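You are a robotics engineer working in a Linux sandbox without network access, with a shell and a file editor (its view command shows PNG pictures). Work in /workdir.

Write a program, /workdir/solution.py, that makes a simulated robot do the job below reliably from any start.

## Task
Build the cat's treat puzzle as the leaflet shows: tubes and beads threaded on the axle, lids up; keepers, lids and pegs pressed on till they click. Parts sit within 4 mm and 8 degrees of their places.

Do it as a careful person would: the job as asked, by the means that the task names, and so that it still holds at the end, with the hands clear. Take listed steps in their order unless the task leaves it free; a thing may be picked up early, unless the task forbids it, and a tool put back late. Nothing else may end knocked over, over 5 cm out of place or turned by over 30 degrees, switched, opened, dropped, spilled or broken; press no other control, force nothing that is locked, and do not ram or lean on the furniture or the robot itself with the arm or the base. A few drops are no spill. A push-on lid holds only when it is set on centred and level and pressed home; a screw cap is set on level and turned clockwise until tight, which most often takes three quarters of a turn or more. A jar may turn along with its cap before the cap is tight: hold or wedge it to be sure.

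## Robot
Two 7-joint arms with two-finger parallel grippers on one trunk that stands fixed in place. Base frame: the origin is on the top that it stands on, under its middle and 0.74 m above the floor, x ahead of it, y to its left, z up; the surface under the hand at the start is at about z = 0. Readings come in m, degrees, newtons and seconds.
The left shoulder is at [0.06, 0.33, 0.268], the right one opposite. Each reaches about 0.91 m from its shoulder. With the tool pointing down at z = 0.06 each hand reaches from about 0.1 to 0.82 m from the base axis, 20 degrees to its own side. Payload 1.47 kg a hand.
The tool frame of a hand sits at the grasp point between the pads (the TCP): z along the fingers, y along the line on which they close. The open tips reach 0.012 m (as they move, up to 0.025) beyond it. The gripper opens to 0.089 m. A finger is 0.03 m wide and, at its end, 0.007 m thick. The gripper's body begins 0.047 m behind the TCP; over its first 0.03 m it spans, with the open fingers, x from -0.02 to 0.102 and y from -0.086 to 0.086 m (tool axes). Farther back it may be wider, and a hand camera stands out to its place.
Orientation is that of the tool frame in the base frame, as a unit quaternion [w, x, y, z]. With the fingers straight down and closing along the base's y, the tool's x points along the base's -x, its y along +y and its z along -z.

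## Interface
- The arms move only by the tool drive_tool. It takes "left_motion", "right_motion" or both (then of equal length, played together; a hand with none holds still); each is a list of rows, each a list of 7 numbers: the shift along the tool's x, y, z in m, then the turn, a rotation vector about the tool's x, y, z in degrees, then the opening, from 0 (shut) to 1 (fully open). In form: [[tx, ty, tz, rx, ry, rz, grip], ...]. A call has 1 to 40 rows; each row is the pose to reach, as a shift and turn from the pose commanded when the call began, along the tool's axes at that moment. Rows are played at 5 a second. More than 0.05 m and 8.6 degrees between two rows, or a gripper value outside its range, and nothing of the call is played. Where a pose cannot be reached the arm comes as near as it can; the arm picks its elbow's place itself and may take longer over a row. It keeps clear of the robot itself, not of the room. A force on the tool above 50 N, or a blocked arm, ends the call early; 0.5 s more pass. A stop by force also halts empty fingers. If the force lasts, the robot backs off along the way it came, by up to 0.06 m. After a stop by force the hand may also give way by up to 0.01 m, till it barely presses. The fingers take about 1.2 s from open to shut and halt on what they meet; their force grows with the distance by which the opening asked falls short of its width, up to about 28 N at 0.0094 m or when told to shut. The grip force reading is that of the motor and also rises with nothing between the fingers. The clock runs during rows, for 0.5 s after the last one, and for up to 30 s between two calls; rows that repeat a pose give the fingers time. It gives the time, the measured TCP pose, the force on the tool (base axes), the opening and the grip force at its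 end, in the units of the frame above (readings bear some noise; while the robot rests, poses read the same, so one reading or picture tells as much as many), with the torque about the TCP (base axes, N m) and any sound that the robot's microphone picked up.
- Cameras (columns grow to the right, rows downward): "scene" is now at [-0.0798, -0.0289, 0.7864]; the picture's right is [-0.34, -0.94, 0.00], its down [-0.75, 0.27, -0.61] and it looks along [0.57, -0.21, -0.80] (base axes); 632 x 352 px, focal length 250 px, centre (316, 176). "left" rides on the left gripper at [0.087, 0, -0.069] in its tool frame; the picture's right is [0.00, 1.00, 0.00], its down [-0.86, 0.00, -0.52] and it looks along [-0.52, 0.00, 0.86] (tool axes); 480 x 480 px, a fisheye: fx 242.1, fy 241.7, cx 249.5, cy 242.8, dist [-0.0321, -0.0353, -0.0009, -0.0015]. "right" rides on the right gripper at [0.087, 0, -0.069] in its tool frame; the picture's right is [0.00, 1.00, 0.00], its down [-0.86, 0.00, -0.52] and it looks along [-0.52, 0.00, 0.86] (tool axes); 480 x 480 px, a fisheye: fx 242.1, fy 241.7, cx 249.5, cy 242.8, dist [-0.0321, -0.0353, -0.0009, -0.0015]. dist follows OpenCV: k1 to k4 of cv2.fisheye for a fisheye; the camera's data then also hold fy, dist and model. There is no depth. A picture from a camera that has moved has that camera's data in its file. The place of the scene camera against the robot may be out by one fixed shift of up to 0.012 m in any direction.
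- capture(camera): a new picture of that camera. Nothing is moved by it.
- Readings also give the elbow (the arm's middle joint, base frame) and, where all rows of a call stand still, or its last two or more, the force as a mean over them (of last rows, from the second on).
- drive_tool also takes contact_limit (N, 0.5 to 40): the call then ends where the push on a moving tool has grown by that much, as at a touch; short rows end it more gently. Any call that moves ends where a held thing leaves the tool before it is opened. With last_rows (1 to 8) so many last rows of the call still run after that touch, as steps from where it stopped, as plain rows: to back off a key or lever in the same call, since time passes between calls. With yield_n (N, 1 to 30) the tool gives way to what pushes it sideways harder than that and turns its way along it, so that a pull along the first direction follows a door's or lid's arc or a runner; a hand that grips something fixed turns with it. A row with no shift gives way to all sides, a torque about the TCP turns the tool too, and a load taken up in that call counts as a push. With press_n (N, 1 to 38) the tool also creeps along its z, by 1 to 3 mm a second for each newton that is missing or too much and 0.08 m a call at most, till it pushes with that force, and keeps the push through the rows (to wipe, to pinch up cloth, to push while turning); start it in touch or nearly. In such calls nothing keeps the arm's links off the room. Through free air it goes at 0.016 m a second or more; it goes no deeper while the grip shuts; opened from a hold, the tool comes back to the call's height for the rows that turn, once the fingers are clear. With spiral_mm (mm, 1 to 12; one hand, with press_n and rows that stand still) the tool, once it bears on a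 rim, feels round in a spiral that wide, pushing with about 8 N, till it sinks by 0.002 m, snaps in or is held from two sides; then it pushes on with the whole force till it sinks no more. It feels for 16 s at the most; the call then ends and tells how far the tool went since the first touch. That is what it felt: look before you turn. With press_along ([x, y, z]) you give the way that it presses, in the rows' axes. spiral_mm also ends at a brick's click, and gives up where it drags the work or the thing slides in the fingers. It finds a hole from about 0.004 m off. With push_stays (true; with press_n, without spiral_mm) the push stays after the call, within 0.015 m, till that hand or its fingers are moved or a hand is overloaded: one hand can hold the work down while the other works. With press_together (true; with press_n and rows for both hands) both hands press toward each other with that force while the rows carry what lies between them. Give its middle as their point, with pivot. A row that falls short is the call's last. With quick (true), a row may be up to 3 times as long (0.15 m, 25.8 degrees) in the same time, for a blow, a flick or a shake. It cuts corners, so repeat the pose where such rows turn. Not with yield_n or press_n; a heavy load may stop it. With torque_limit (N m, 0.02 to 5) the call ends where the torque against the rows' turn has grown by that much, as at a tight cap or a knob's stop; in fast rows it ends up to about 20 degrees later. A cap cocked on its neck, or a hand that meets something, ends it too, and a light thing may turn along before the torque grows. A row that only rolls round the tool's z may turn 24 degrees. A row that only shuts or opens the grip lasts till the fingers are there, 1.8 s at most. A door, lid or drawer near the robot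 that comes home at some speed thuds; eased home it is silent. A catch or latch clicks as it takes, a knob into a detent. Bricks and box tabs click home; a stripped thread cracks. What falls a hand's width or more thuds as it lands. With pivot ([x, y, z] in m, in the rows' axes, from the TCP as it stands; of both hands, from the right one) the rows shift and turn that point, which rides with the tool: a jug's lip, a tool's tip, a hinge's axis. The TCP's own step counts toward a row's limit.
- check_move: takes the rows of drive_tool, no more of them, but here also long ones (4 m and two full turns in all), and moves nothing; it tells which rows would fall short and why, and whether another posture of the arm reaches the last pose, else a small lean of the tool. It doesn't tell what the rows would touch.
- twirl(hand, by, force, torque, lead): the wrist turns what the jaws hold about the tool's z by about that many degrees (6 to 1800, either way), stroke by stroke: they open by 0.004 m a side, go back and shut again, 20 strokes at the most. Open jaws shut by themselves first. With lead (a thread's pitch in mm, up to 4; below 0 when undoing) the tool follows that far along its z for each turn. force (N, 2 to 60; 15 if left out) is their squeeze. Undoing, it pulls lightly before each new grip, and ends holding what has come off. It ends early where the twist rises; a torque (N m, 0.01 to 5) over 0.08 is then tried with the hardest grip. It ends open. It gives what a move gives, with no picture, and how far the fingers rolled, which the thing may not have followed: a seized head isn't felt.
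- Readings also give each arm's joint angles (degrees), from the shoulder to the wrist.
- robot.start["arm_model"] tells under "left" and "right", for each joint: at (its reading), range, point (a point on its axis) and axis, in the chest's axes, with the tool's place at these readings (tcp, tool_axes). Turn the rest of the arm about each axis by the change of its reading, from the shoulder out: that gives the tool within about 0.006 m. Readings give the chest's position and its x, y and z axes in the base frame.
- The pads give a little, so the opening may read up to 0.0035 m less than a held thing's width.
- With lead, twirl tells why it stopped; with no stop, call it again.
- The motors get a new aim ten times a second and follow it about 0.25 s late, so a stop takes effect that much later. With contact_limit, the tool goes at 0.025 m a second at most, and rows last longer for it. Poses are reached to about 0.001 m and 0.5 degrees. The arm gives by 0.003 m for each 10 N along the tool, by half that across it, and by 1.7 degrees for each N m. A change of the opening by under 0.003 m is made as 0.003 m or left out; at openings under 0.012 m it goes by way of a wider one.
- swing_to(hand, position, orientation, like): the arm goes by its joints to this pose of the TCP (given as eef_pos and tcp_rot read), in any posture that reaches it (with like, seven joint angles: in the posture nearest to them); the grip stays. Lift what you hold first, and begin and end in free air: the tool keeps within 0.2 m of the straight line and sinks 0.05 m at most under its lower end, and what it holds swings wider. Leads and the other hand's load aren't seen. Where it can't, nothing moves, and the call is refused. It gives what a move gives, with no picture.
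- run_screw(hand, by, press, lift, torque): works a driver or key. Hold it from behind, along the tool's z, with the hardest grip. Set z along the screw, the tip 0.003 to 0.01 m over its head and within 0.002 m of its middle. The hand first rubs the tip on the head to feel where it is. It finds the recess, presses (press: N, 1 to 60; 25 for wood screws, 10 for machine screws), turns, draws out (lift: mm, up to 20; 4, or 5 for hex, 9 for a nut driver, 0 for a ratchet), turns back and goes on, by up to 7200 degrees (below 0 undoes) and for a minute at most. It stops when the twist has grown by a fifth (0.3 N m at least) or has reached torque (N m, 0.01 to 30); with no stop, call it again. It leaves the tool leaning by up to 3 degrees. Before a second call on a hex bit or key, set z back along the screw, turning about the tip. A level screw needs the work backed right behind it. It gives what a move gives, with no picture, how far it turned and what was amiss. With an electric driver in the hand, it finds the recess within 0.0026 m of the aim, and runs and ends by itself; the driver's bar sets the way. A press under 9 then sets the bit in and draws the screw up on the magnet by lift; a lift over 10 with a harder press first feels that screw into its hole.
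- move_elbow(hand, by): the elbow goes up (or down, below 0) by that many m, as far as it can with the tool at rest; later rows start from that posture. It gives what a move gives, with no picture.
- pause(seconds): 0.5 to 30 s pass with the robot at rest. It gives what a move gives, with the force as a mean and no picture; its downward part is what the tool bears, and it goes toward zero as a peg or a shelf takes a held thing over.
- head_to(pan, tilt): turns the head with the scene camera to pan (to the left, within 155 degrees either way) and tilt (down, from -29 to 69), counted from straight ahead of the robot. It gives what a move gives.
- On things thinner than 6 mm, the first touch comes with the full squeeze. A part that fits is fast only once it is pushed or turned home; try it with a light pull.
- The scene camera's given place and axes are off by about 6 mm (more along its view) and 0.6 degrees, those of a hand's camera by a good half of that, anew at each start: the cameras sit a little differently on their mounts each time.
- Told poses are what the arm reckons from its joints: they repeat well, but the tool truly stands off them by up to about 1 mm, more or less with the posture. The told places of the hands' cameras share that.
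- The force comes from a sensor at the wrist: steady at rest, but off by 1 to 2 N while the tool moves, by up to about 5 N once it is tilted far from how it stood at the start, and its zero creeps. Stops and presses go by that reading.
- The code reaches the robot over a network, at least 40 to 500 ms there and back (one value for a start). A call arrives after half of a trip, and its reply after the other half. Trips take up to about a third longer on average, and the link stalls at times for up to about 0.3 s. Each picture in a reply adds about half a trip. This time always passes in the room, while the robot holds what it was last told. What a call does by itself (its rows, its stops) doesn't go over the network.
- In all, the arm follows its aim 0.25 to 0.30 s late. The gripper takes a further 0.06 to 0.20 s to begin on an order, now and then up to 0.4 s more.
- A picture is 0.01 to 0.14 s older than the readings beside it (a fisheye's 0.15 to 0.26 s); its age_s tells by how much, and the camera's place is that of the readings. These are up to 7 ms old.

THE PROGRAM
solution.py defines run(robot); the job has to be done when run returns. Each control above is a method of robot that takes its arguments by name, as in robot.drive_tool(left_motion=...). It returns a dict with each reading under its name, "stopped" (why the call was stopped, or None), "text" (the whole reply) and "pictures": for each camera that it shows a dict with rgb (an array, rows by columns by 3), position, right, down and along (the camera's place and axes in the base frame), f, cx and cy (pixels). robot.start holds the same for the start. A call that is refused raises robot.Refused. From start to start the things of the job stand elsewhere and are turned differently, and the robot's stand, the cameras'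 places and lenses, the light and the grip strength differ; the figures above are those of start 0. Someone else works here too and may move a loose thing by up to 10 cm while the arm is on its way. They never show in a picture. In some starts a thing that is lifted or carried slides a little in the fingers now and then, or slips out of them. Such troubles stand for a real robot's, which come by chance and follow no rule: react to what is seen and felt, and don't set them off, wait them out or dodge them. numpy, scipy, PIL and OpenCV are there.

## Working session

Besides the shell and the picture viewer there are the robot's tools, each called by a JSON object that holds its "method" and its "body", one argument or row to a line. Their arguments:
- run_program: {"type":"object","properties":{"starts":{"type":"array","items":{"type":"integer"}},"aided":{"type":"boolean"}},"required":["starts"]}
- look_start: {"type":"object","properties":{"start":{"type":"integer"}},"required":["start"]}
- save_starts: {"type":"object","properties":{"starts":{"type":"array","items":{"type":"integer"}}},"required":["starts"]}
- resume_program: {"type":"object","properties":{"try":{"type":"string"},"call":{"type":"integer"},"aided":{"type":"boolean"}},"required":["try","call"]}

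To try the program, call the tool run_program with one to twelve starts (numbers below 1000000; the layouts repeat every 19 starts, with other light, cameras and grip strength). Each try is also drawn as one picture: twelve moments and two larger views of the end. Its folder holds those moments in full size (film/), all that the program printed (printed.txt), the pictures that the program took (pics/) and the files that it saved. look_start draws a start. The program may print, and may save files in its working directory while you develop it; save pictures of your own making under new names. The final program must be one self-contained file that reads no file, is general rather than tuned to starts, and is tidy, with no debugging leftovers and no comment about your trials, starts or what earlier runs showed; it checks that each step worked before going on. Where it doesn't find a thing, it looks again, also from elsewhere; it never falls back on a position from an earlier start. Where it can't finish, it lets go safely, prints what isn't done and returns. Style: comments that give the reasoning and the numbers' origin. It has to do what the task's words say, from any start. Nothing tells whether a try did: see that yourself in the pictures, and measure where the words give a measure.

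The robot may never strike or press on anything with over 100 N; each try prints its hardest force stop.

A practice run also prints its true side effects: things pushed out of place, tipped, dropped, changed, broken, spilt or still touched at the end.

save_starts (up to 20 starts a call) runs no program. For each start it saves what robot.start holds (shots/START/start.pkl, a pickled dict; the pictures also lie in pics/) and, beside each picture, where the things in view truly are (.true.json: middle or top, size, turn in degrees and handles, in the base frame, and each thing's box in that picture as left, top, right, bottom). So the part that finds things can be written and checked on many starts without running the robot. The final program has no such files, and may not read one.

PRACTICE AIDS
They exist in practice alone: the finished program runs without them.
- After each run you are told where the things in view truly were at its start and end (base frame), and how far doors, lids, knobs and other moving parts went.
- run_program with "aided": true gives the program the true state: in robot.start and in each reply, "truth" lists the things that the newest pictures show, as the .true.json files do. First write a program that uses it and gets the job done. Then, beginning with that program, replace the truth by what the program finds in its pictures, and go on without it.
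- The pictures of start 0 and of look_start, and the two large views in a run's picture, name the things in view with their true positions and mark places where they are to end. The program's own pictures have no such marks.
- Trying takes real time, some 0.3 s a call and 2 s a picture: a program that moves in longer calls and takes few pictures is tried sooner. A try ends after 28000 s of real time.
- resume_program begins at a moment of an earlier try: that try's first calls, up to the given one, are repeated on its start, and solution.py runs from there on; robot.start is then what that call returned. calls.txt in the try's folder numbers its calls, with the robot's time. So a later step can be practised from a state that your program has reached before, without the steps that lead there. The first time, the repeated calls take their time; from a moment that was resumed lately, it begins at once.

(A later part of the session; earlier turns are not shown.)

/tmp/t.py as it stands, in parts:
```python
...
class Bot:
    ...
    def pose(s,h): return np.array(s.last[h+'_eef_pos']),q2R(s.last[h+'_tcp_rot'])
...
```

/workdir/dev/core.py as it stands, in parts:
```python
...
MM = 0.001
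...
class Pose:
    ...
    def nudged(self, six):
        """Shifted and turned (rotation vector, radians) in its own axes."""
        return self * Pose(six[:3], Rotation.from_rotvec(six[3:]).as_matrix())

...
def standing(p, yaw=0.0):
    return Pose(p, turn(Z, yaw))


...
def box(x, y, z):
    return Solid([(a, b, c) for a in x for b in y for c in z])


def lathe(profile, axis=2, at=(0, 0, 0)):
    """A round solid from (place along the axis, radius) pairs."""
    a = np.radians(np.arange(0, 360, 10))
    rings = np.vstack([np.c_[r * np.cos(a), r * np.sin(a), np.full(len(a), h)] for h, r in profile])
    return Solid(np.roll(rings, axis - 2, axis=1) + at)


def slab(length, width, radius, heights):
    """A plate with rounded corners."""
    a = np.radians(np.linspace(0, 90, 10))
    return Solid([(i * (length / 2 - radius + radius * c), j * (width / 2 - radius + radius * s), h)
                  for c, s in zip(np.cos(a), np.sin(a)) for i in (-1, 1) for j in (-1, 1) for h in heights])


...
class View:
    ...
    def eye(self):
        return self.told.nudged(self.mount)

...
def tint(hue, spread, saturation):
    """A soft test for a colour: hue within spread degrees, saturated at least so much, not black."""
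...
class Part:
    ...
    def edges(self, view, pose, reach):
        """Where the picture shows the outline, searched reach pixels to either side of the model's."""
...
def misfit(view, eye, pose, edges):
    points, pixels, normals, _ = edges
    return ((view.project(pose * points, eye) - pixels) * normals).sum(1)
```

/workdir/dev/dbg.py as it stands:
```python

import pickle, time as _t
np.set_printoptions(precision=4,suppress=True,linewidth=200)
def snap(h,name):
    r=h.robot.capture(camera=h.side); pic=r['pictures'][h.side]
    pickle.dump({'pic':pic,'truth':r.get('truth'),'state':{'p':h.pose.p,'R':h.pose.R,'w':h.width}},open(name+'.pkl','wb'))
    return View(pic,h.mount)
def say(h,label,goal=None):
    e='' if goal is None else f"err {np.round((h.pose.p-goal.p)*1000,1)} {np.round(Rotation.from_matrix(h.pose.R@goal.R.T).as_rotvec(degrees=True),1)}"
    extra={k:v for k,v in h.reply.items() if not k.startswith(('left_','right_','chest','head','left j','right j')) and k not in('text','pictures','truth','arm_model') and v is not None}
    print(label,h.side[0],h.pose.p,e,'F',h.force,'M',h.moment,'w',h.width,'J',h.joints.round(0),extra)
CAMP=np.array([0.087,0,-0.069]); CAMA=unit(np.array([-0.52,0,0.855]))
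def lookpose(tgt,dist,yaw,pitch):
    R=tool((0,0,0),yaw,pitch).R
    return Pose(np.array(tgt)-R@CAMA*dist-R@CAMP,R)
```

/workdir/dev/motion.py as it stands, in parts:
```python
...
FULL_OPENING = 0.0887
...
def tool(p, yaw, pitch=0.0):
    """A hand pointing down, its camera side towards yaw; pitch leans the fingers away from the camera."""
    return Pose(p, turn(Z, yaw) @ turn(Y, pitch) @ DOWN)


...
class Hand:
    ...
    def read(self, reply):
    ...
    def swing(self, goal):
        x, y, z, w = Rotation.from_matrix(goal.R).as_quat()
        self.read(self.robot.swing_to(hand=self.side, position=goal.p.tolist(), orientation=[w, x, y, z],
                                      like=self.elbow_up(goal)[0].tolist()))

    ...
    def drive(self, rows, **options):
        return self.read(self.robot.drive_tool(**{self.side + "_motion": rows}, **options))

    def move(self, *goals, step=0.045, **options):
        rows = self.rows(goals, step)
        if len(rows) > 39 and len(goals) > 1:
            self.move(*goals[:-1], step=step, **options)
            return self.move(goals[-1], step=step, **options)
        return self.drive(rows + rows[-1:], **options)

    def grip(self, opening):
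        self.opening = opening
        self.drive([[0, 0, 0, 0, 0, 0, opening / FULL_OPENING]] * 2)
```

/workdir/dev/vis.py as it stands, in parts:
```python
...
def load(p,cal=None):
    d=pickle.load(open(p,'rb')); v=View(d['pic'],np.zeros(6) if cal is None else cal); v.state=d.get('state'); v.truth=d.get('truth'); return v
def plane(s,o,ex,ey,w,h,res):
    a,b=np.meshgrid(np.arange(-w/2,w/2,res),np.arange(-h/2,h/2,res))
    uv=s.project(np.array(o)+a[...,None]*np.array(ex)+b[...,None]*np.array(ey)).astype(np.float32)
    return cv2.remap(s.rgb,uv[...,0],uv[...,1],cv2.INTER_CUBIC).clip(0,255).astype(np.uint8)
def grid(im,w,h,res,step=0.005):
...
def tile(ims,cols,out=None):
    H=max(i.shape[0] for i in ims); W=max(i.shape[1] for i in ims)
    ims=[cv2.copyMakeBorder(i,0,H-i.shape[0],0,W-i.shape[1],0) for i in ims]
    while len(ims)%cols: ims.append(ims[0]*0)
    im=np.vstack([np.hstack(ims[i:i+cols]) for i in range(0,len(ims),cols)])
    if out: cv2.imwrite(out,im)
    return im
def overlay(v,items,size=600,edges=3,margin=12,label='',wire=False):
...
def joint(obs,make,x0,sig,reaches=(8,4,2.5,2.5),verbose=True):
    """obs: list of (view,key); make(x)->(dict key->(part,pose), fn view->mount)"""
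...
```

View /workdir/v/a.png

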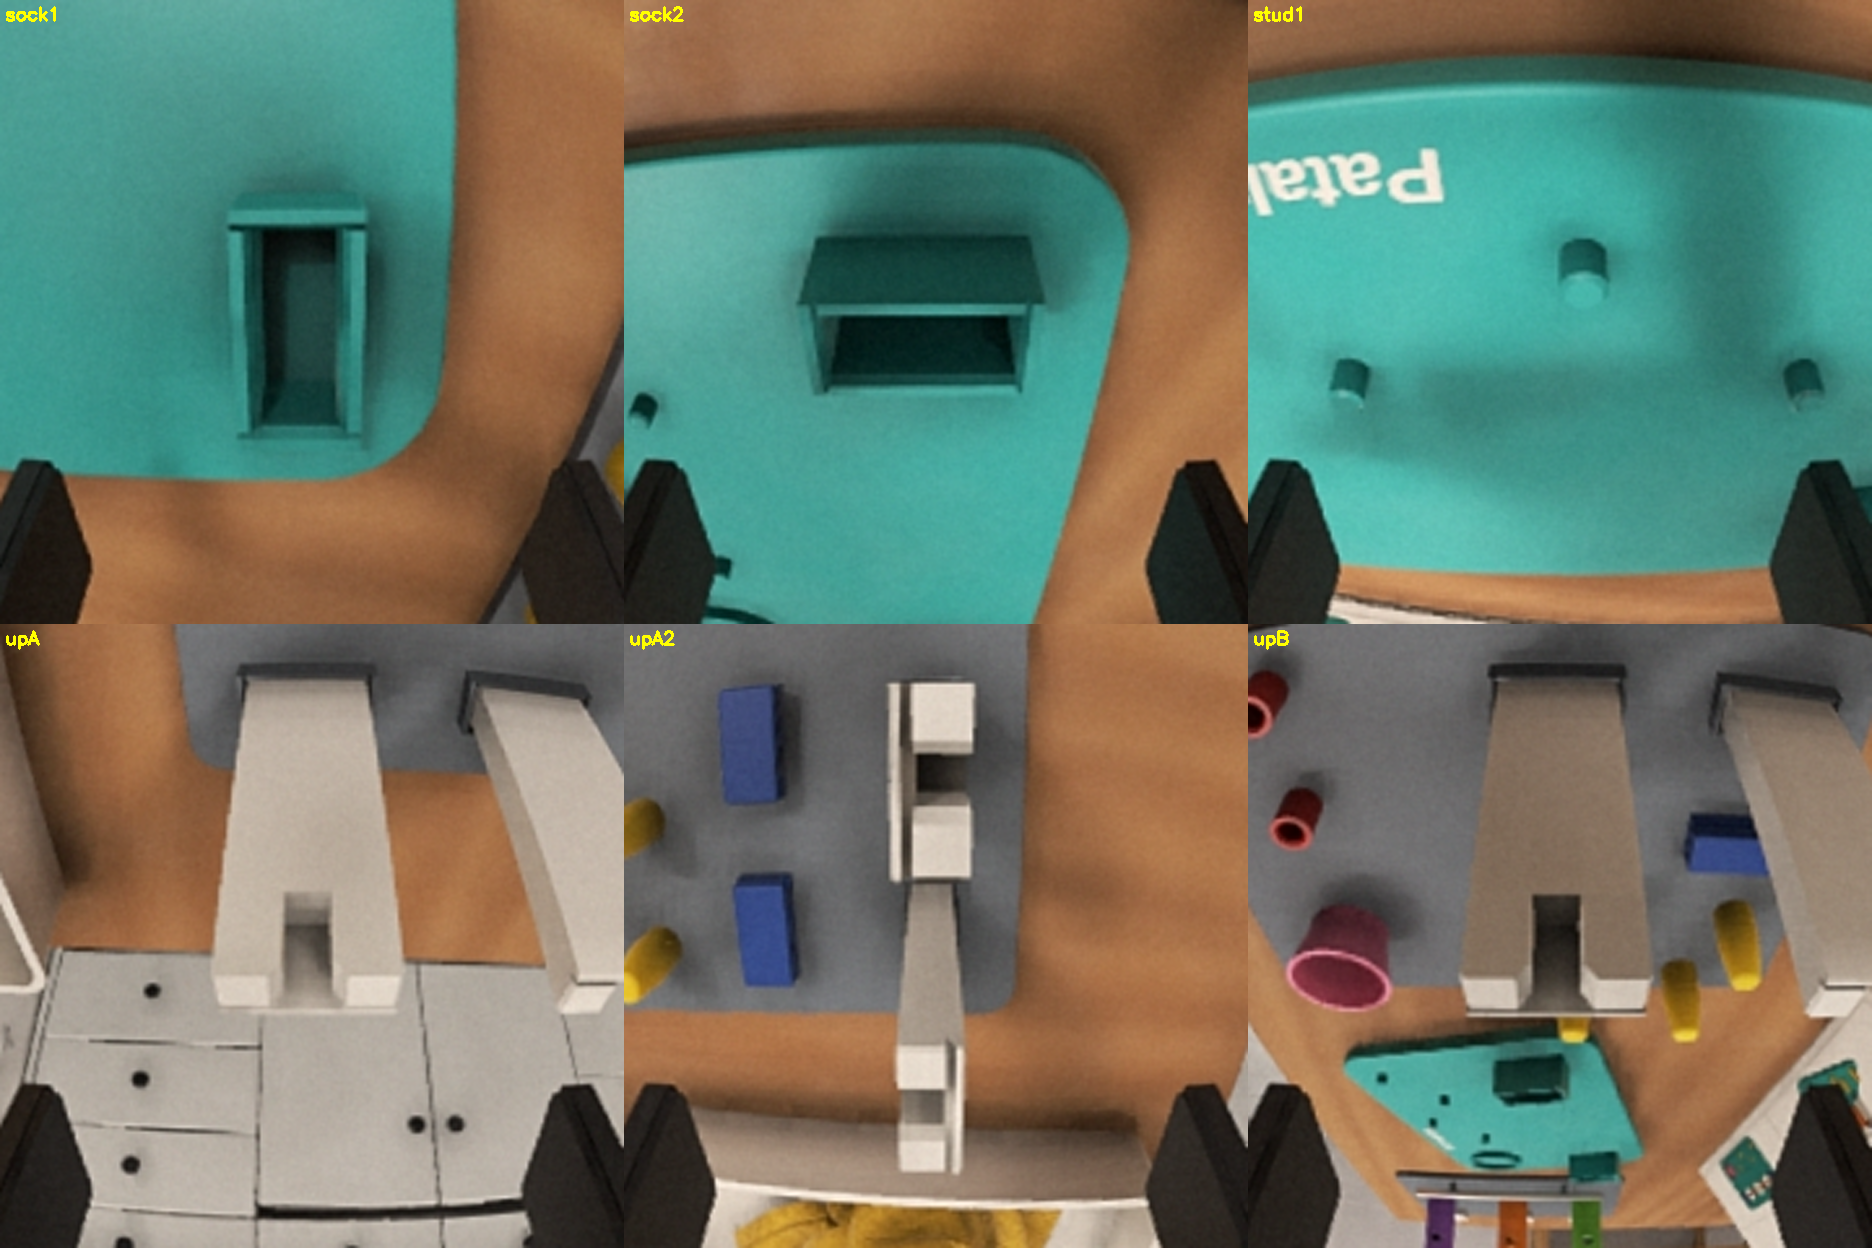

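View /workdir/v/b.png

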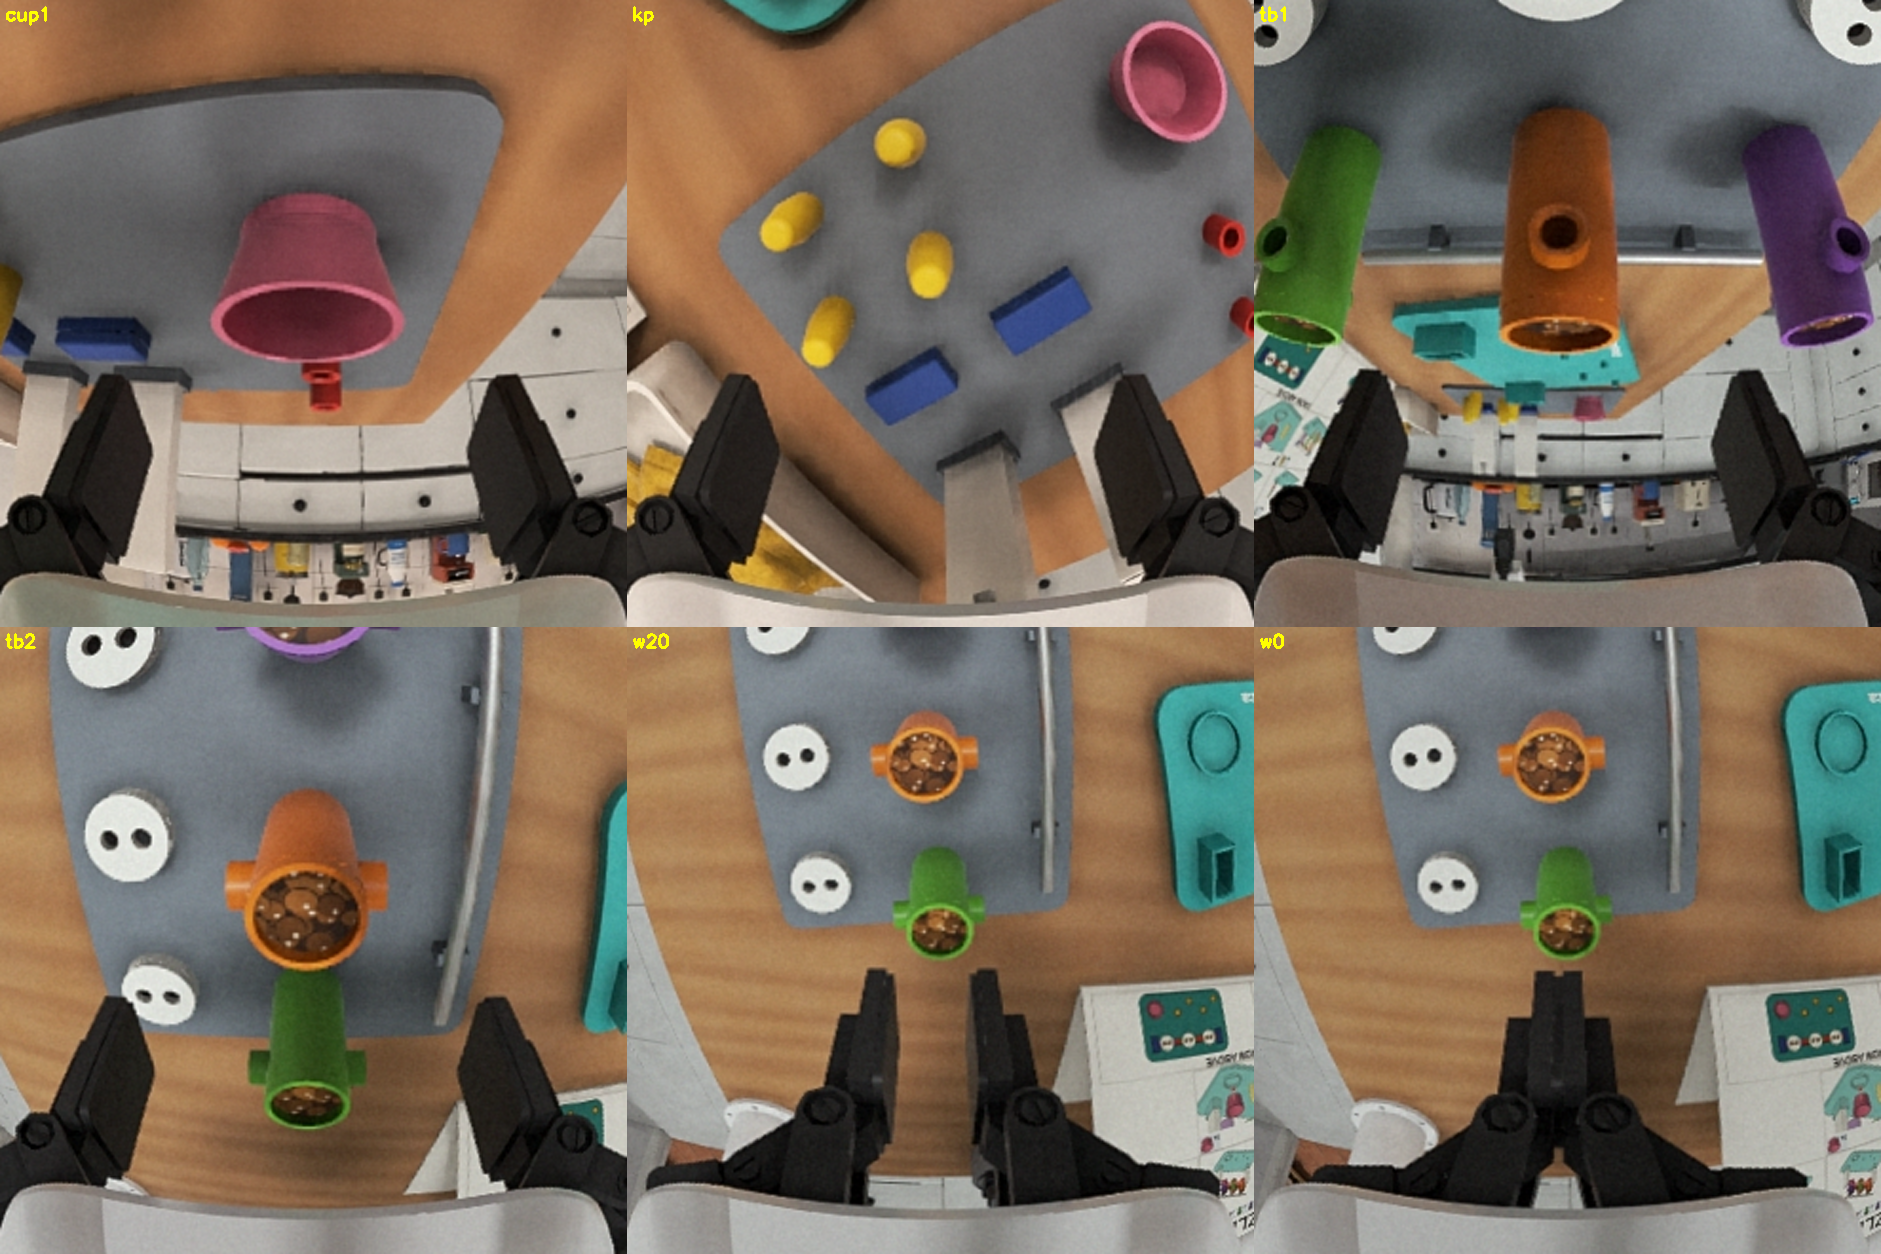

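```bash
cd /workdir/dev && python3 - <<'E'
from vis import *
cl,cr=np.load('cal0.npy'); d='../runs/005_start0/'
B=standing([0.5416,-0.2251,0],108.44)
def g(n,cal,o,ex,ey,w=0.07,h=0.07,res=0.000115):
    v=load(d+n+'.pkl',cal); im=grid(plane(v,o,ex,ey,w,h,res),w,h,res); cv2.putText(im,n,(5,im.shape[0]-8),0,0.7,(0,255,255),2); return im
bx,by=B.R[:,0],B.R[:,1]
U=standing([0.454,-0.643,0],94); U2=standing([0.534,-0.638,0],-86); T=standing([0.541,0.106,0],95)
tile([g('sock1',cr,B*[-.116,.052,.041],bx,-by),
 g('upA',cr,U*[.008,0,.12],U.R[:,1],-Z),
 g('upB',cr,U2*[.008,0,.12],U2.R[:,1],-Z),
 g('upA2',cr,U2*[0,0,.136],U2.R[:,0],-U2.R[:,1]),
 g('tb1',cl,T*[.028,0,.07],T.R[:,1],-Z),
 g('tb3',cl,T*[-.028,0,.07],T.R[:,1],-Z)],3,'../v/a.png')
E
```

```text
(no output)
```

View /workdir/v/a.png

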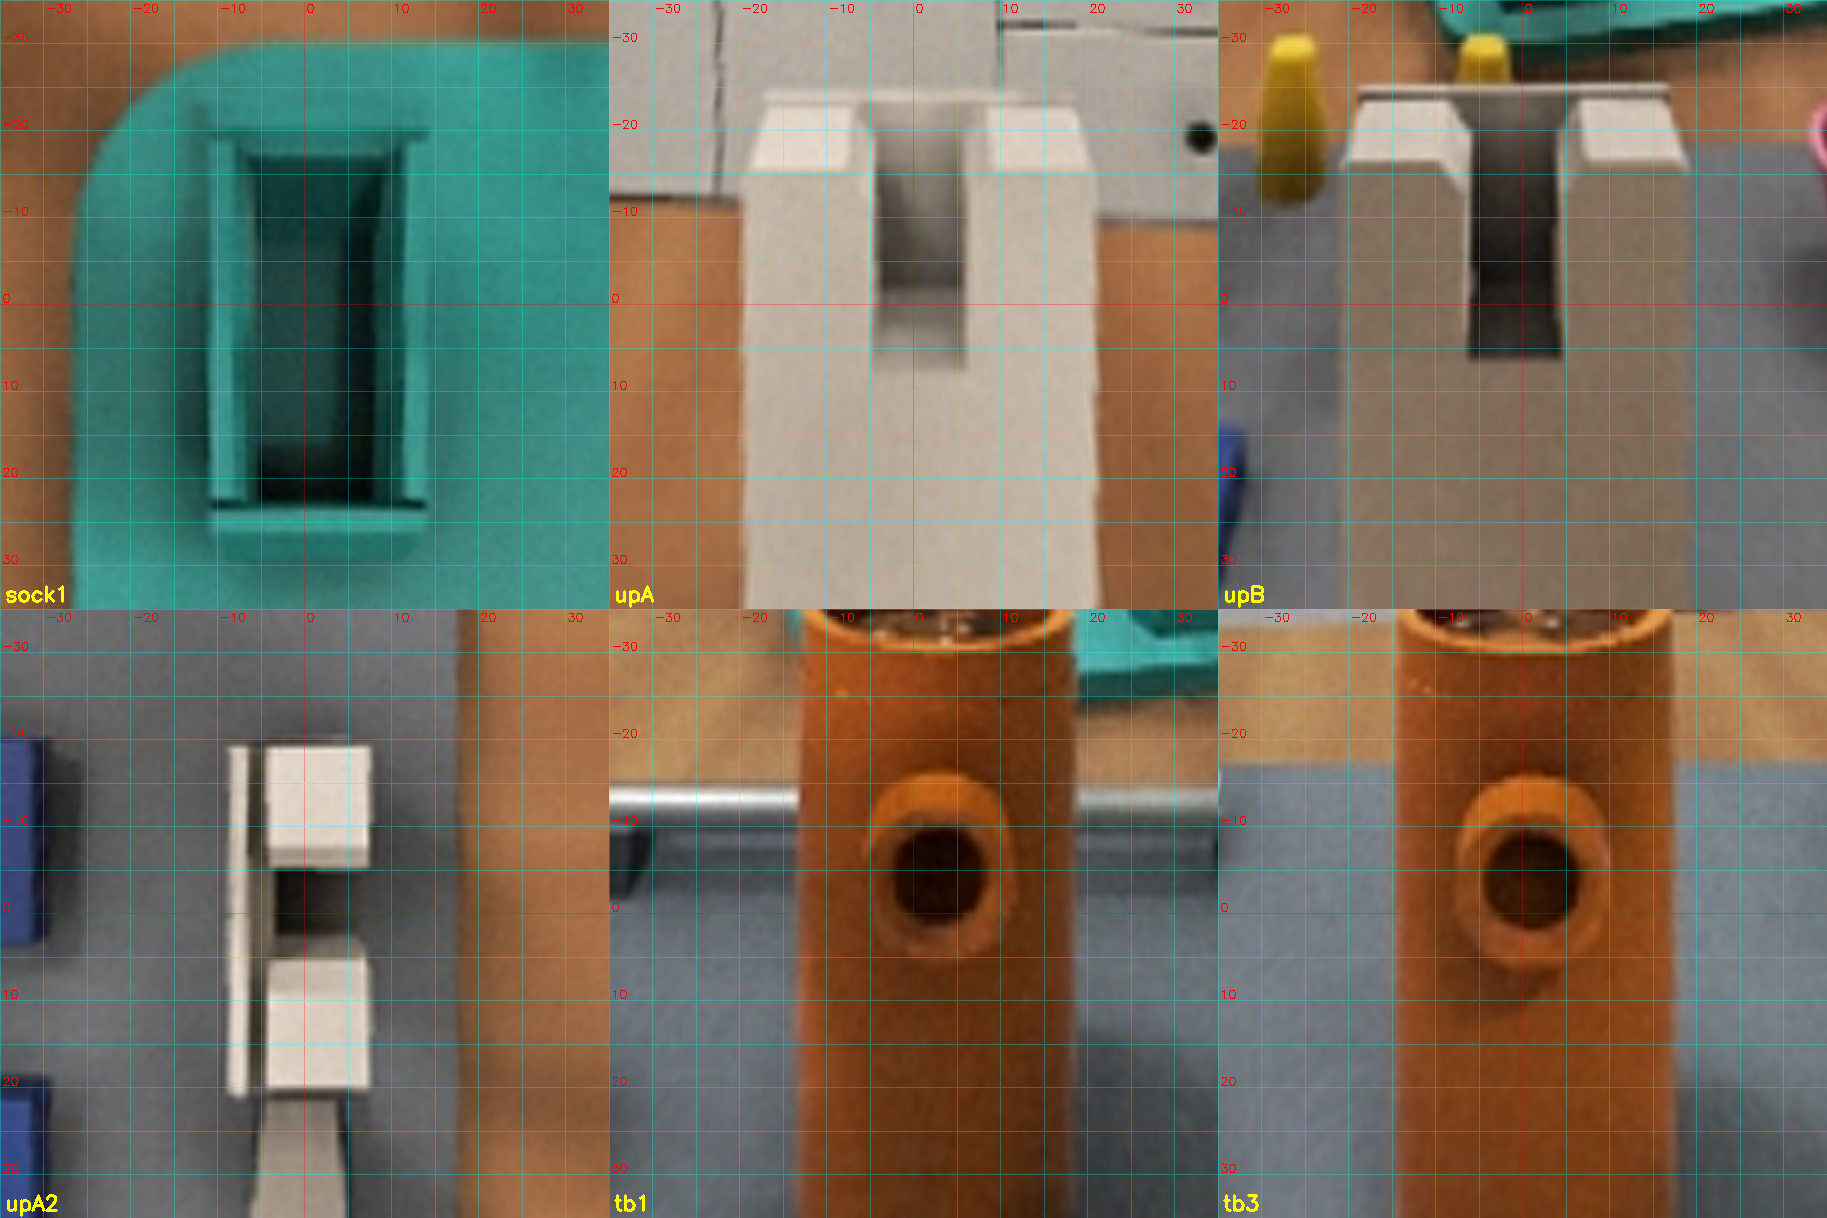

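```bash
cd /workdir/dev && python3 - <<'E'
from vis import *
cl,cr=np.load('cal0.npy'); d='../runs/005_start0/'; d4='../runs/004_start0/'
def ldr(ns): return [load(n+'.pkl',cr) for n in ns]
def fitp(name,V,mk,x0,sig,cal,reaches=(6,3,2,2)):
    m=lambda x:({'o':mk(x)},lambda v:cal)
    x,s=joint([(v,'o') for v in V],m,x0,sig,reaches,verbose=False)
    p,q=mk(x); r=np.concatenate([misfit(v,v.eye,q,p.edges(v,q,2)) for v in V]); print(name,x,len(r),np.median(abs(r)).round(2),np.median(r).round(2))
    return [overlay(v,[(p,q)],size=380,label=name) for v in V]
ims=[]
# shape parameters enter through an outer search, as the edges are tied to the model's points
from scipy.optimize import minimize
def shape(name,V,part,pose0,s0,cal,yaw=False):
    x=np.array(pose0,float)
    def cost(s,show=False):
        p=part(s); mk=lambda x:(p,standing([x[0],x[1],0.008],x[2]))
        xx,_=joint([(v,'o') for v in V],lambda x:({'o':mk(x)},lambda v:cal),x,[.01,.01,5 if yaw else 1e-6],(5,2.5),verbose=False)
        q=mk(xx)[1]; E=[p.edges(v,q,2.5) for v in V]; r=np.concatenate([misfit(v,v.eye,q,e) for v,e in zip(V,E)])
        if show: print(name,np.round(s,2),xx,len(r),sum(e[3] for e in E),np.median(abs(r)).round(2),np.median(r).round(2)); ims.extend(overlay(v,[(p,q)],size=380,label=name) for v in V)
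        return np.mean(np.minimum(abs(r),1))
    s0=np.array(s0,float)
    s=minimize(cost,s0,method='Nelder-Mead',options=dict(maxfev=25*len(s0),initial_simplex=np.vstack([s0,s0+np.eye(len(s0))*0.7]))).x
    cost(s,True)
shape('cup',ldr([d+'cup1',d+'kp',d4+'bead2',d+'upB']),lambda s:Part('c',[lathe([(0,s[0]),(s[3],s[0])]),lathe([(s[3],s[0]),(s[2],s[1])])],tint(340,20,0.3)),[.635,-.491,0],[21,28,34,6],cr)
shape('peg',ldr([d+'kp',d4+'upr_top',d4+'peg',d4+'base1']),lambda s:Part('c',[lathe([(0,s[0]),(s[4],s[1]),(s[5],s[2]),(44,s[3])])],tint(47,13,0.55)),[.436,-.519,0],[10,10.5,9,6,12,30],cr)
shape('bead',ldr([d4+'bead2',d4+'upr_top',d4+'r0',d+'upB']),lambda s:Part('c',[lathe([(0,s[0]),(s[1],s[0])])],tint(358,14,0.5)),[.640,-.581,0],[9,19],cr)
shape('keeper',ldr([d+'kp',d4+'upr_top',d+'upA2']),lambda s:Part('c',[box((-s[0],s[0]),(-s[1],s[1]),(0,s[2]))],tint(228,18,0.4)),[.529,-.568,94],[11.5,23.5,15],cr,True)
tile(ims,5,'../v/a.png')
E
```

```text
cup [21.16 27.92 34.6   5.94] [ 0.6335 -0.4906  0.    ] 440 440 0.27 -0.04
peg [ 9.85 10.44  9.47  6.44 12.25 30.06] [ 0.4354 -0.5184 -0.    ] 227 227 0.22 0.0
bead [ 9.11 20.37] [ 0.6396 -0.5799  0.    ] 168 168 0.23 0.02
keeper [11.21 23.27 14.34] [ 0.5284 -0.5673 94.039 ] 185 192 0.16 0.02
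```

View /workdir/v/a.png

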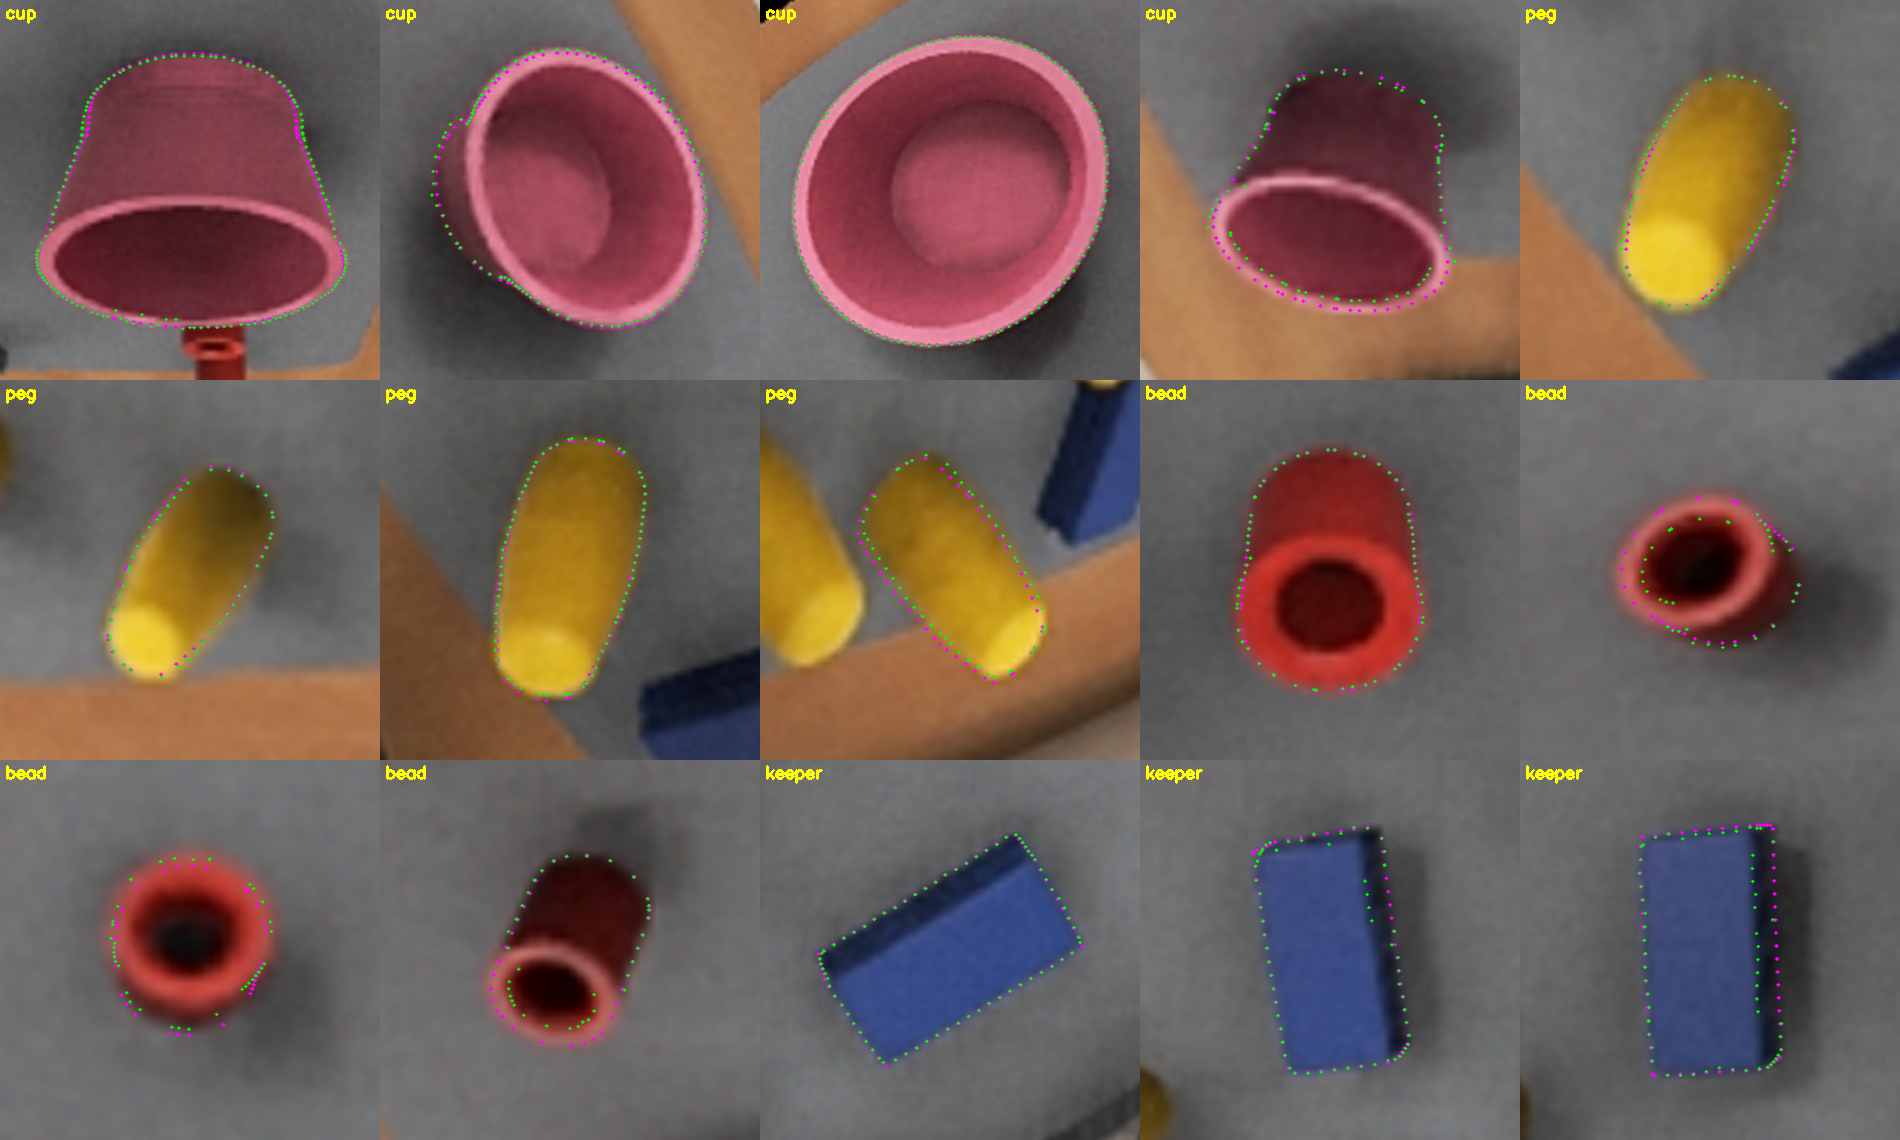

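```bash
cd /workdir/dev && python3 - <<'E'
from vis import *
cl,cr=np.load('cal0.npy'); d='../runs/005_start0/'; d4='../runs/004_start0/'
BASE=Part('base',[slab(300,200,30,(13.9,14))],tint(175,22,0.2))
B0=standing([0.5416,-0.2251,0],108.44)
V=[load(d+f'cr{i}.pkl',cr) for i in range(6)]+[load(d4+n+'.pkl',cr) for n in('base0','base1','base2')]
Ps=[]
for v in V:
    x,_=joint([(v,'b')],lambda x:({'b':(BASE,B0.nudged(x))},lambda v:cr),np.zeros(6),[.003]*3+[.01]*3,(4,2,2),verbose=False); Ps.append(B0.nudged(x)); print(x[:3]*1000,np.degrees(x[3:]))
def avg(o,w,h,res):
    ims=np.array([plane(v,P*o,P.R[:,0],-P.R[:,1],w,h,res) for v,P in zip(V,Ps)]).astype(float)
    im=np.median(ims,0)[...,1]; im=np.clip((im-60)*2.0,0,255).astype(np.uint8)
    return grid(cv2.cvtColor(im,cv2.COLOR_GRAY2RGB),w,h,res)
ims=[avg(np.array([x,y,z])*MM,.06,.06,.00013) for x,y,z in[(-114.5,50,41),(114.5,50,41),(100,-50,20),(100,-50,22)]]
ims+=[avg(np.array([x,y,22])*MM,.03,.03,.000065) for x,y in[(-118,-68),(-70,-35),(-22,-68),(26,-35)]]
tile(ims,4,'../v/a.png')
E
```

```text
[ 0.0294 -0.0276 -0.312 ] [-0.1504 -0.0559  0.0663]
[ 0.4063  0.0726 -0.7397] [-0.3837  0.2957  0.0743]
[-0.0141 -0.0425  0.0813] [0.1557 0.0164 0.0781]
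[-0.3229 -0.0032 -0.683 ] [-0.3426 -0.2045 -0.1139]
[ 0.0348 -0.0367 -0.1484] [ 0.1464  0.0538 -0.0122]
[ 0.134  -0.1421 -0.0003] [-0.0393  0.1231 -0.0033]
[ 0.0402  0.2226 -0.5767] [-0.2331  0.1251  0.0641]
[ 0.8118  0.1876 -0.7587] [ 0.219  -0.0822 -0.0123]
[-0.2291 -0.2566 -0.0731] [-0.0148  0.0715  0.1012]
```

View /workdir/v/a.png

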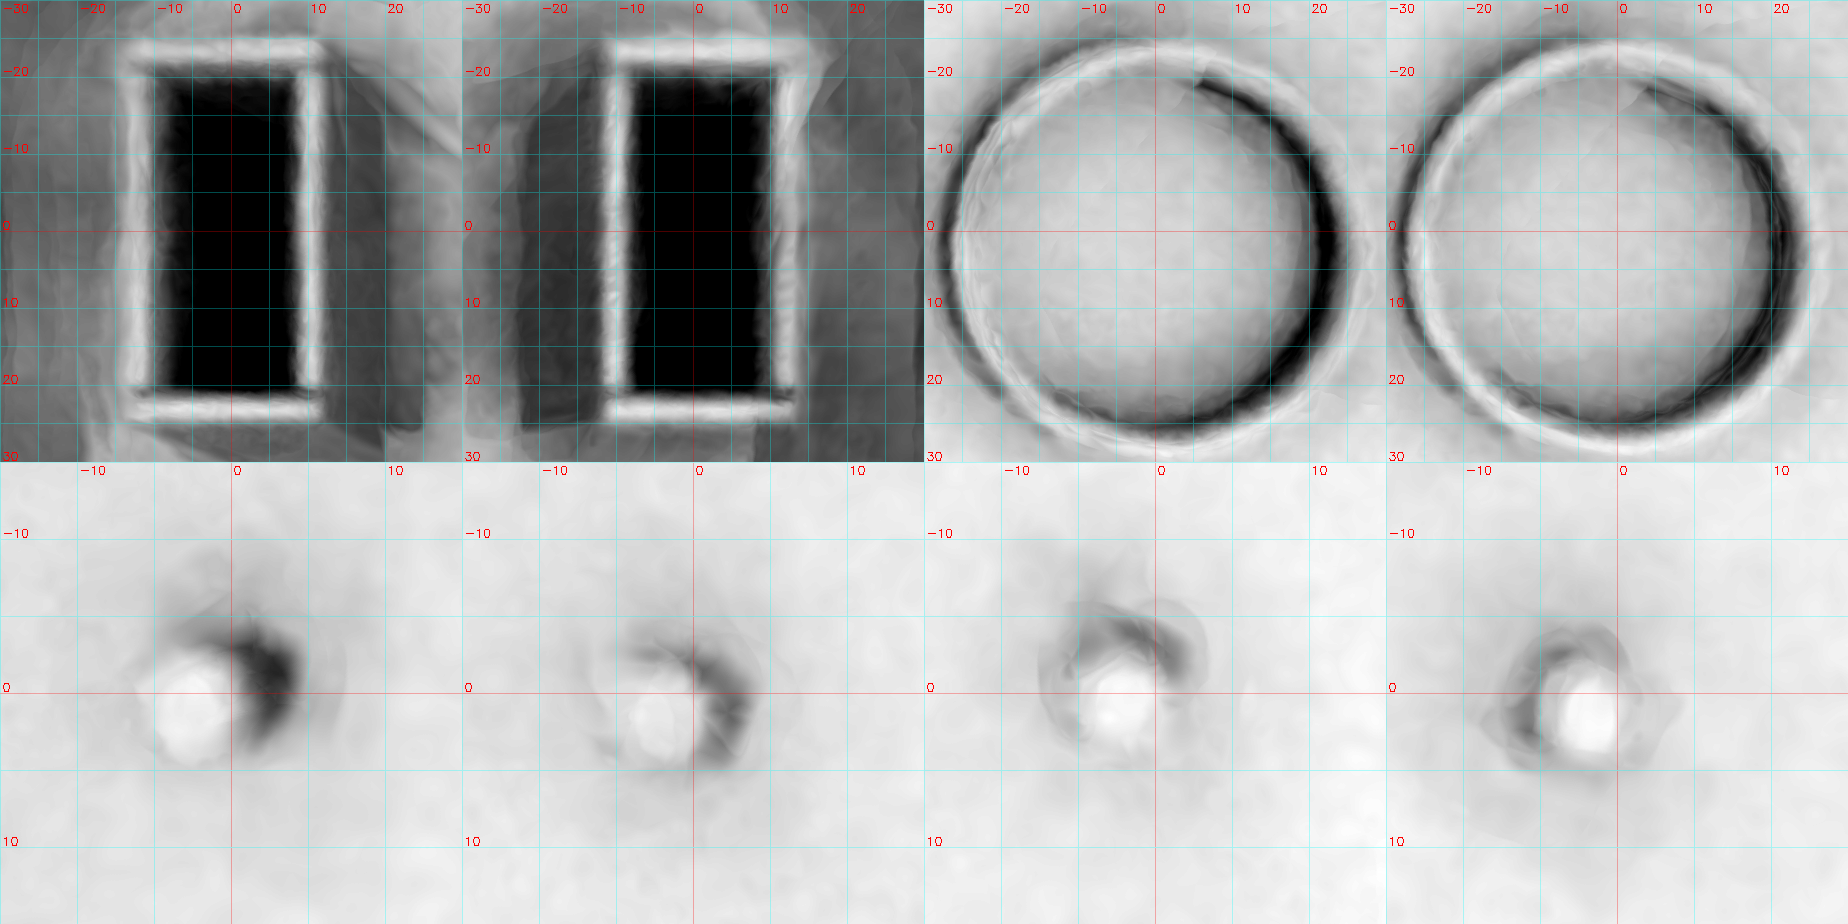

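```bash
cd /workdir/dev && cat >> dbg.py <<'E'
def tip(w): return np.sqrt(0.055**2-(w/2-0.0089)**2)-0.030
def settle(h,g):
    h.move(g); h.move(g)
def weigh(h,label):
    h.read(h.robot.pause(seconds=1.0)); say(h,label)
def steps(h,d,n,stop=30):
    f0=h.force.copy()
    for i in range(n):
        row=[*map(float,h.pose.R.T@np.array(d)),0,0,0,h.opening/FULL_OPENING]
        h.drive([row,row,row]); say(h,f' step{i}')
        if np.linalg.norm(h.force-f0)>stop or h.reply['stopped']: break
E
cat > e4.py <<'E'
def run(robot):
    L,R=Hand(robot,'left'),Hand(robot,'right')
    L.swing(tool([0.42,0.22,0.28],0)); R.swing(tool([0.50,-0.40,0.28],0))
    B=standing([0.5416,-0.2251,0],108.44)
    by=B.yaw-90
    # plate height by touch with shut fingers
    R.grip(0); p=B*[0,0,0.06]; settle(R,tool(p,by)); R.move(tool(p-[0,0,.03],by),contact_limit=3); say(R,'plate'); print(R.reply['text']); steps(R,[0,0,-.001],3)
    R.move(tool(p+[0,0,.1],by)); p=np.array([0.6,-0.40,0.05]); settle(R,tool(p,by)); R.move(tool(p-[0,0,.035],by),contact_limit=3); say(R,'table'); steps(R,[0,0,-.001],3)
    R.move(tool(p+[0,0,.2],by))
    for (x,y),s in(((0.4537,-0.6432),-1),((0.5335,-0.6372),1)):
        R.grip(0.04); R.move(tool([x,y,0.22],4)); settle(R,tool([x,y,0.128],4)); weigh(R,'before'); R.grip(0); say(R,'grip')
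        R.move(tool([x,y,0.20],4),step=0.02); weigh(R,'lifted'); 
        p=B*[s*.1155,.05,0]
        R.move(tool([x,y,0.29],4),tool([*p[:2],0.29],by)); settle(R,tool([*p[:2],0.166],by)); snap(R,f'upin{s}'); say(R,'over')
        R.move(tool([*p[:2],0.12],by),contact_limit=4); say(R,'touch'); steps(R,[0,0,-.002],8,20); snap(R,f'upseat{s}')
        R.grip(0.04); say(R,'let go'); R.move(tool([*p[:2],0.25],by))
    # peg
    R.grip(0.04); x,y=0.4354,-0.5184; R.move(tool([x,y,0.2],4)); settle(R,tool([x,y,0.040],4)); weigh(R,'before'); R.grip(0); say(R,'grip')
    R.move(tool([x,y,0.22],4)); weigh(R,'peg'); p=B*[-.120,-.068,0]
    R.move(tool([*p[:2],0.22],by)); settle(R,tool([*p[:2],0.062],by)); snap(R,'pegin')
    R.move(tool([*p[:2],0.04],by),contact_limit=3); say(R,'touch'); steps(R,[0,0,-.0015],12,36); snap(R,'pegseat')
    R.grip(0.04); R.move(tool([*p[:2],0.25],by))
    # axle by its end
    A=standing([0.548,0.026,0.023],5)
    p=A*[-.1175+.014-.015,0,0]
    L.grip(0.03); L.move(tool([*p[:2],0.2],5)); snap(L,'ax0'); settle(L,tool([*p[:2],0.036],5)); snap(L,'ax1'); weigh(L,'before'); L.grip(0); say(L,'grip'); snap(L,'ax2')
    L.move(tool([*p[:2],0.06],5),step=0.01); weigh(L,'axle'); snap(L,'ax3')
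    L.move(tool([*p[:2],0.2],5),step=0.02); weigh(L,'axle'); snap(L,'ax4')
E
cat core.py motion.py dbg.py e4.py > ../solution.py
```

```text
(no output)
```

{"method": "run_program", "body": {
  "starts": [0],
  "aided": true
}}

```text
start 0: the program ran to its end; ended at 161 s after 104 calls; force stops 0; side effects: cz axle is still touched; picture: runs/006_start0/film.png
truly, at the start (base frame, m): cat puzzle base middle [0.542, -0.225, 0.021], turned 108.0 degrees; upright middle [0.454, -0.643, 0.072], turned 94.0 degrees; upright middle [0.534, -0.638, 0.072], turned -86.0 degrees; axle middle [0.548, 0.026, 0.023], turned 5.0 degrees; orange treat tube middle [0.541, 0.106, 0.052], turned 95.0 degrees; green treat tube middle [0.442, 0.097, 0.052], turned 95.0 degrees; purple treat tube middle [0.641, 0.115, 0.052], turned 95.0 degrees; spacer bead middle [0.644, -0.64, 0.018], turned 94.0 degrees; spacer bead middle [0.64, -0.581, 0.018], turned 94.0 degrees; paw cup middle [0.635, -0.491, 0.025], turned 94.0 degrees; axle keeper middle [0.45, -0.573, 0.016], turned 94.0 degrees; axle keeper middle [0.529, -0.568, 0.016], turned 94.0 degrees; tube lid middle [0.633, 0.204, 0.015], turned 95.0 degrees; tube lid middle [0.534, 0.196, 0.015], turned 95.0 degrees; tube lid middle [0.434, 0.187, 0.015], turned 95.0 degrees; maze peg middle [0.436, -0.519, 0.03], turned 94.0 degrees
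truly, at the end (base frame, m): cat puzzle base middle [0.594, -0.177, 0.021], turned 109.0 degrees; upright middle [0.532, -0.351, 0.064], turned 108.0 degrees; upright middle [0.387, -0.158, 0.02], turned -72.0 degrees; axle middle [0.548, 0.025, 0.186], turned 5.0 degrees; orange treat tube middle [0.541, 0.106, 0.052], turned 95.0 degrees; green treat tube middle [0.441, 0.098, 0.052], turned 94.0 degrees; purple treat tube middle [0.641, 0.115, 0.052], turned 95.0 degrees; spacer bead middle [0.644, -0.64, 0.018], turned 94.0 degrees; spacer bead middle [0.64, -0.581, 0.018], turned 94.0 degrees; paw cup middle [0.634, -0.491, 0.025], turned 94.0 degrees; axle keeper middle [0.449, -0.573, 0.016], turned 94.0 degrees; axle keeper middle [0.529, -0.568, 0.016], turned 94.0 degrees; tube lid middle [0.633, 0.204, 0.015], turned 95.0 degrees; tube lid middle [0.534, 0.196, 0.015], turned 95.0 degrees; tube lid middle [0.434, 0.187, 0.015], turned 95.0 degrees; maze peg middle [0.647, -0.317, 0.037], turned 109.0 degrees
uch as was asked; the commanded pose now lies on the row's line, as far along as the tool got", 'time': 121.3, 'stopped in row 2 (right hand)': "the force on the tool changed by as much as was asked; the commanded pose now lies on the row's line, as far along as the tool got"}
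 step0 r [ 0.645  -0.3179  0.0463]  F [0.5 0.  1.4] M [-0.01 -0.05 -0.01] w 0.0208 J [ -4.  35.   6. 100.  -4.  45. -14.] {'time': 122.6}
 step1 r [ 0.6451 -0.3179  0.0463]  F [-2.2 -0.1  5.6] M [0.01 0.02 0.  ] w 0.0208 J [ -4.  35.   6. 100.  -4.  46. -14.] {'time': 124.0}
 step2 r [ 0.6455 -0.3178  0.0466]  F [-2.9 -0.2  7.4] M [ 0.01  0.06 -0.01] w 0.0208 J [ -4.  35.   6. 100.  -4.  46. -14.] {'time': 125.4}
 step3 r [ 0.6455 -0.3178  0.0466]  F [-3.1 -0.6 10. ] M [-0.01  0.07  0.02] w 0.0208 J [ -4.  35.   6. 100.  -4.  45. -14.] {'time': 126.7}
 step4 r [ 0.6457 -0.3178  0.0466]  F [-3.9 -0.6 11.8] M [ 0.01  0.12 -0.01] w 0.0208 J [ -4.  35.   6. 100.  -4.  45. -14.] {'time': 128.0}
 step5 r [ 0.6464 -0.3176  0.0464]  F [-5.5 -0.6 15. ] M [0.   0.11 0.  ] w 0.0208 J [ -4.  35.   6. 100.  -4.  45. -14.] {'time': 129.3}
 step6 r [ 0.6464 -0.3176  0.0464]  F [-5.3 -0.1 16.2] M [ 0.    0.11 -0.01] w 0.0208 J [ -4.  35.   6. 100.  -4.  45. -14.] {'time': 130.6}
 step7 r [ 0.6468 -0.3175  0.046 ]  F [-6.2  0.  19. ] M [0.   0.11 0.  ] w 0.0208 J [ -4.  35.   6. 100.  -4.  45. -14.] {'time': 131.9}
 step8 r [ 0.6472 -0.3176  0.0457]  F [-7.5  0.  21. ] M [-0.01  0.16  0.  ] w 0.0208 J [ -4.  35.   6. 100.  -4.  45. -14.] {'time': 133.3}
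 step9 r [ 0.6479 -0.3173  0.0447]  F [-7.2  0.2 21.9] M [-0.03  0.17 -0.01] w 0.0208 J [ -4.  36.   6.  99.  -4.  45. -14.] {'time': 134.6}
 step10 r [ 0.6482 -0.3173  0.0438]  F [-6.8 -0.1 22.7] M [-0.06  0.18  0.  ] w 0.0208 J [ -4.  36.   6.  99.  -4.  45. -14.] {'time': 135.9}
 step11 r [ 0.6484 -0.3172  0.0429]  F [-6.6  0.6 22.9] M [0.01 0.15 0.  ] w 0.0208 J [ -4.  36.   6.  99.  -4.  44. -14.] {'time': 137.2}
before l [0.4299 0.0156 0.0363]  F [-0.2  0.  -0.4] M [0.01 0.   0.01] w 0.0304 J [ 26.  21.  14. 125.  -9.  34.  52.] {'time': 151.1}
grip l [0.4299 0.0156 0.0362]  F [-0.2  0.3 -0.4] M [-0.03  0.01  0.  ] w 0.0096 J [ 26.  21.  14. 125.  -9.  34.  52.] {'time': 152.8}
axle l [0.4305 0.0161 0.0598]  F [-0.3  0.  -0.9] M [ 0.01  0.01 -0.01] w 0.0096 J [ 26.  18.  14. 125.  -7.  38.  51.] {'time': 156.2}
axle l [0.43   0.0147 0.1997]  F [-0.3  0.  -0.9] M [-0.01  0.02  0.  ] w 0.0096 J [ 25.   5.  16. 116.  -2.  60.  47.] {'time': 160.6}
```

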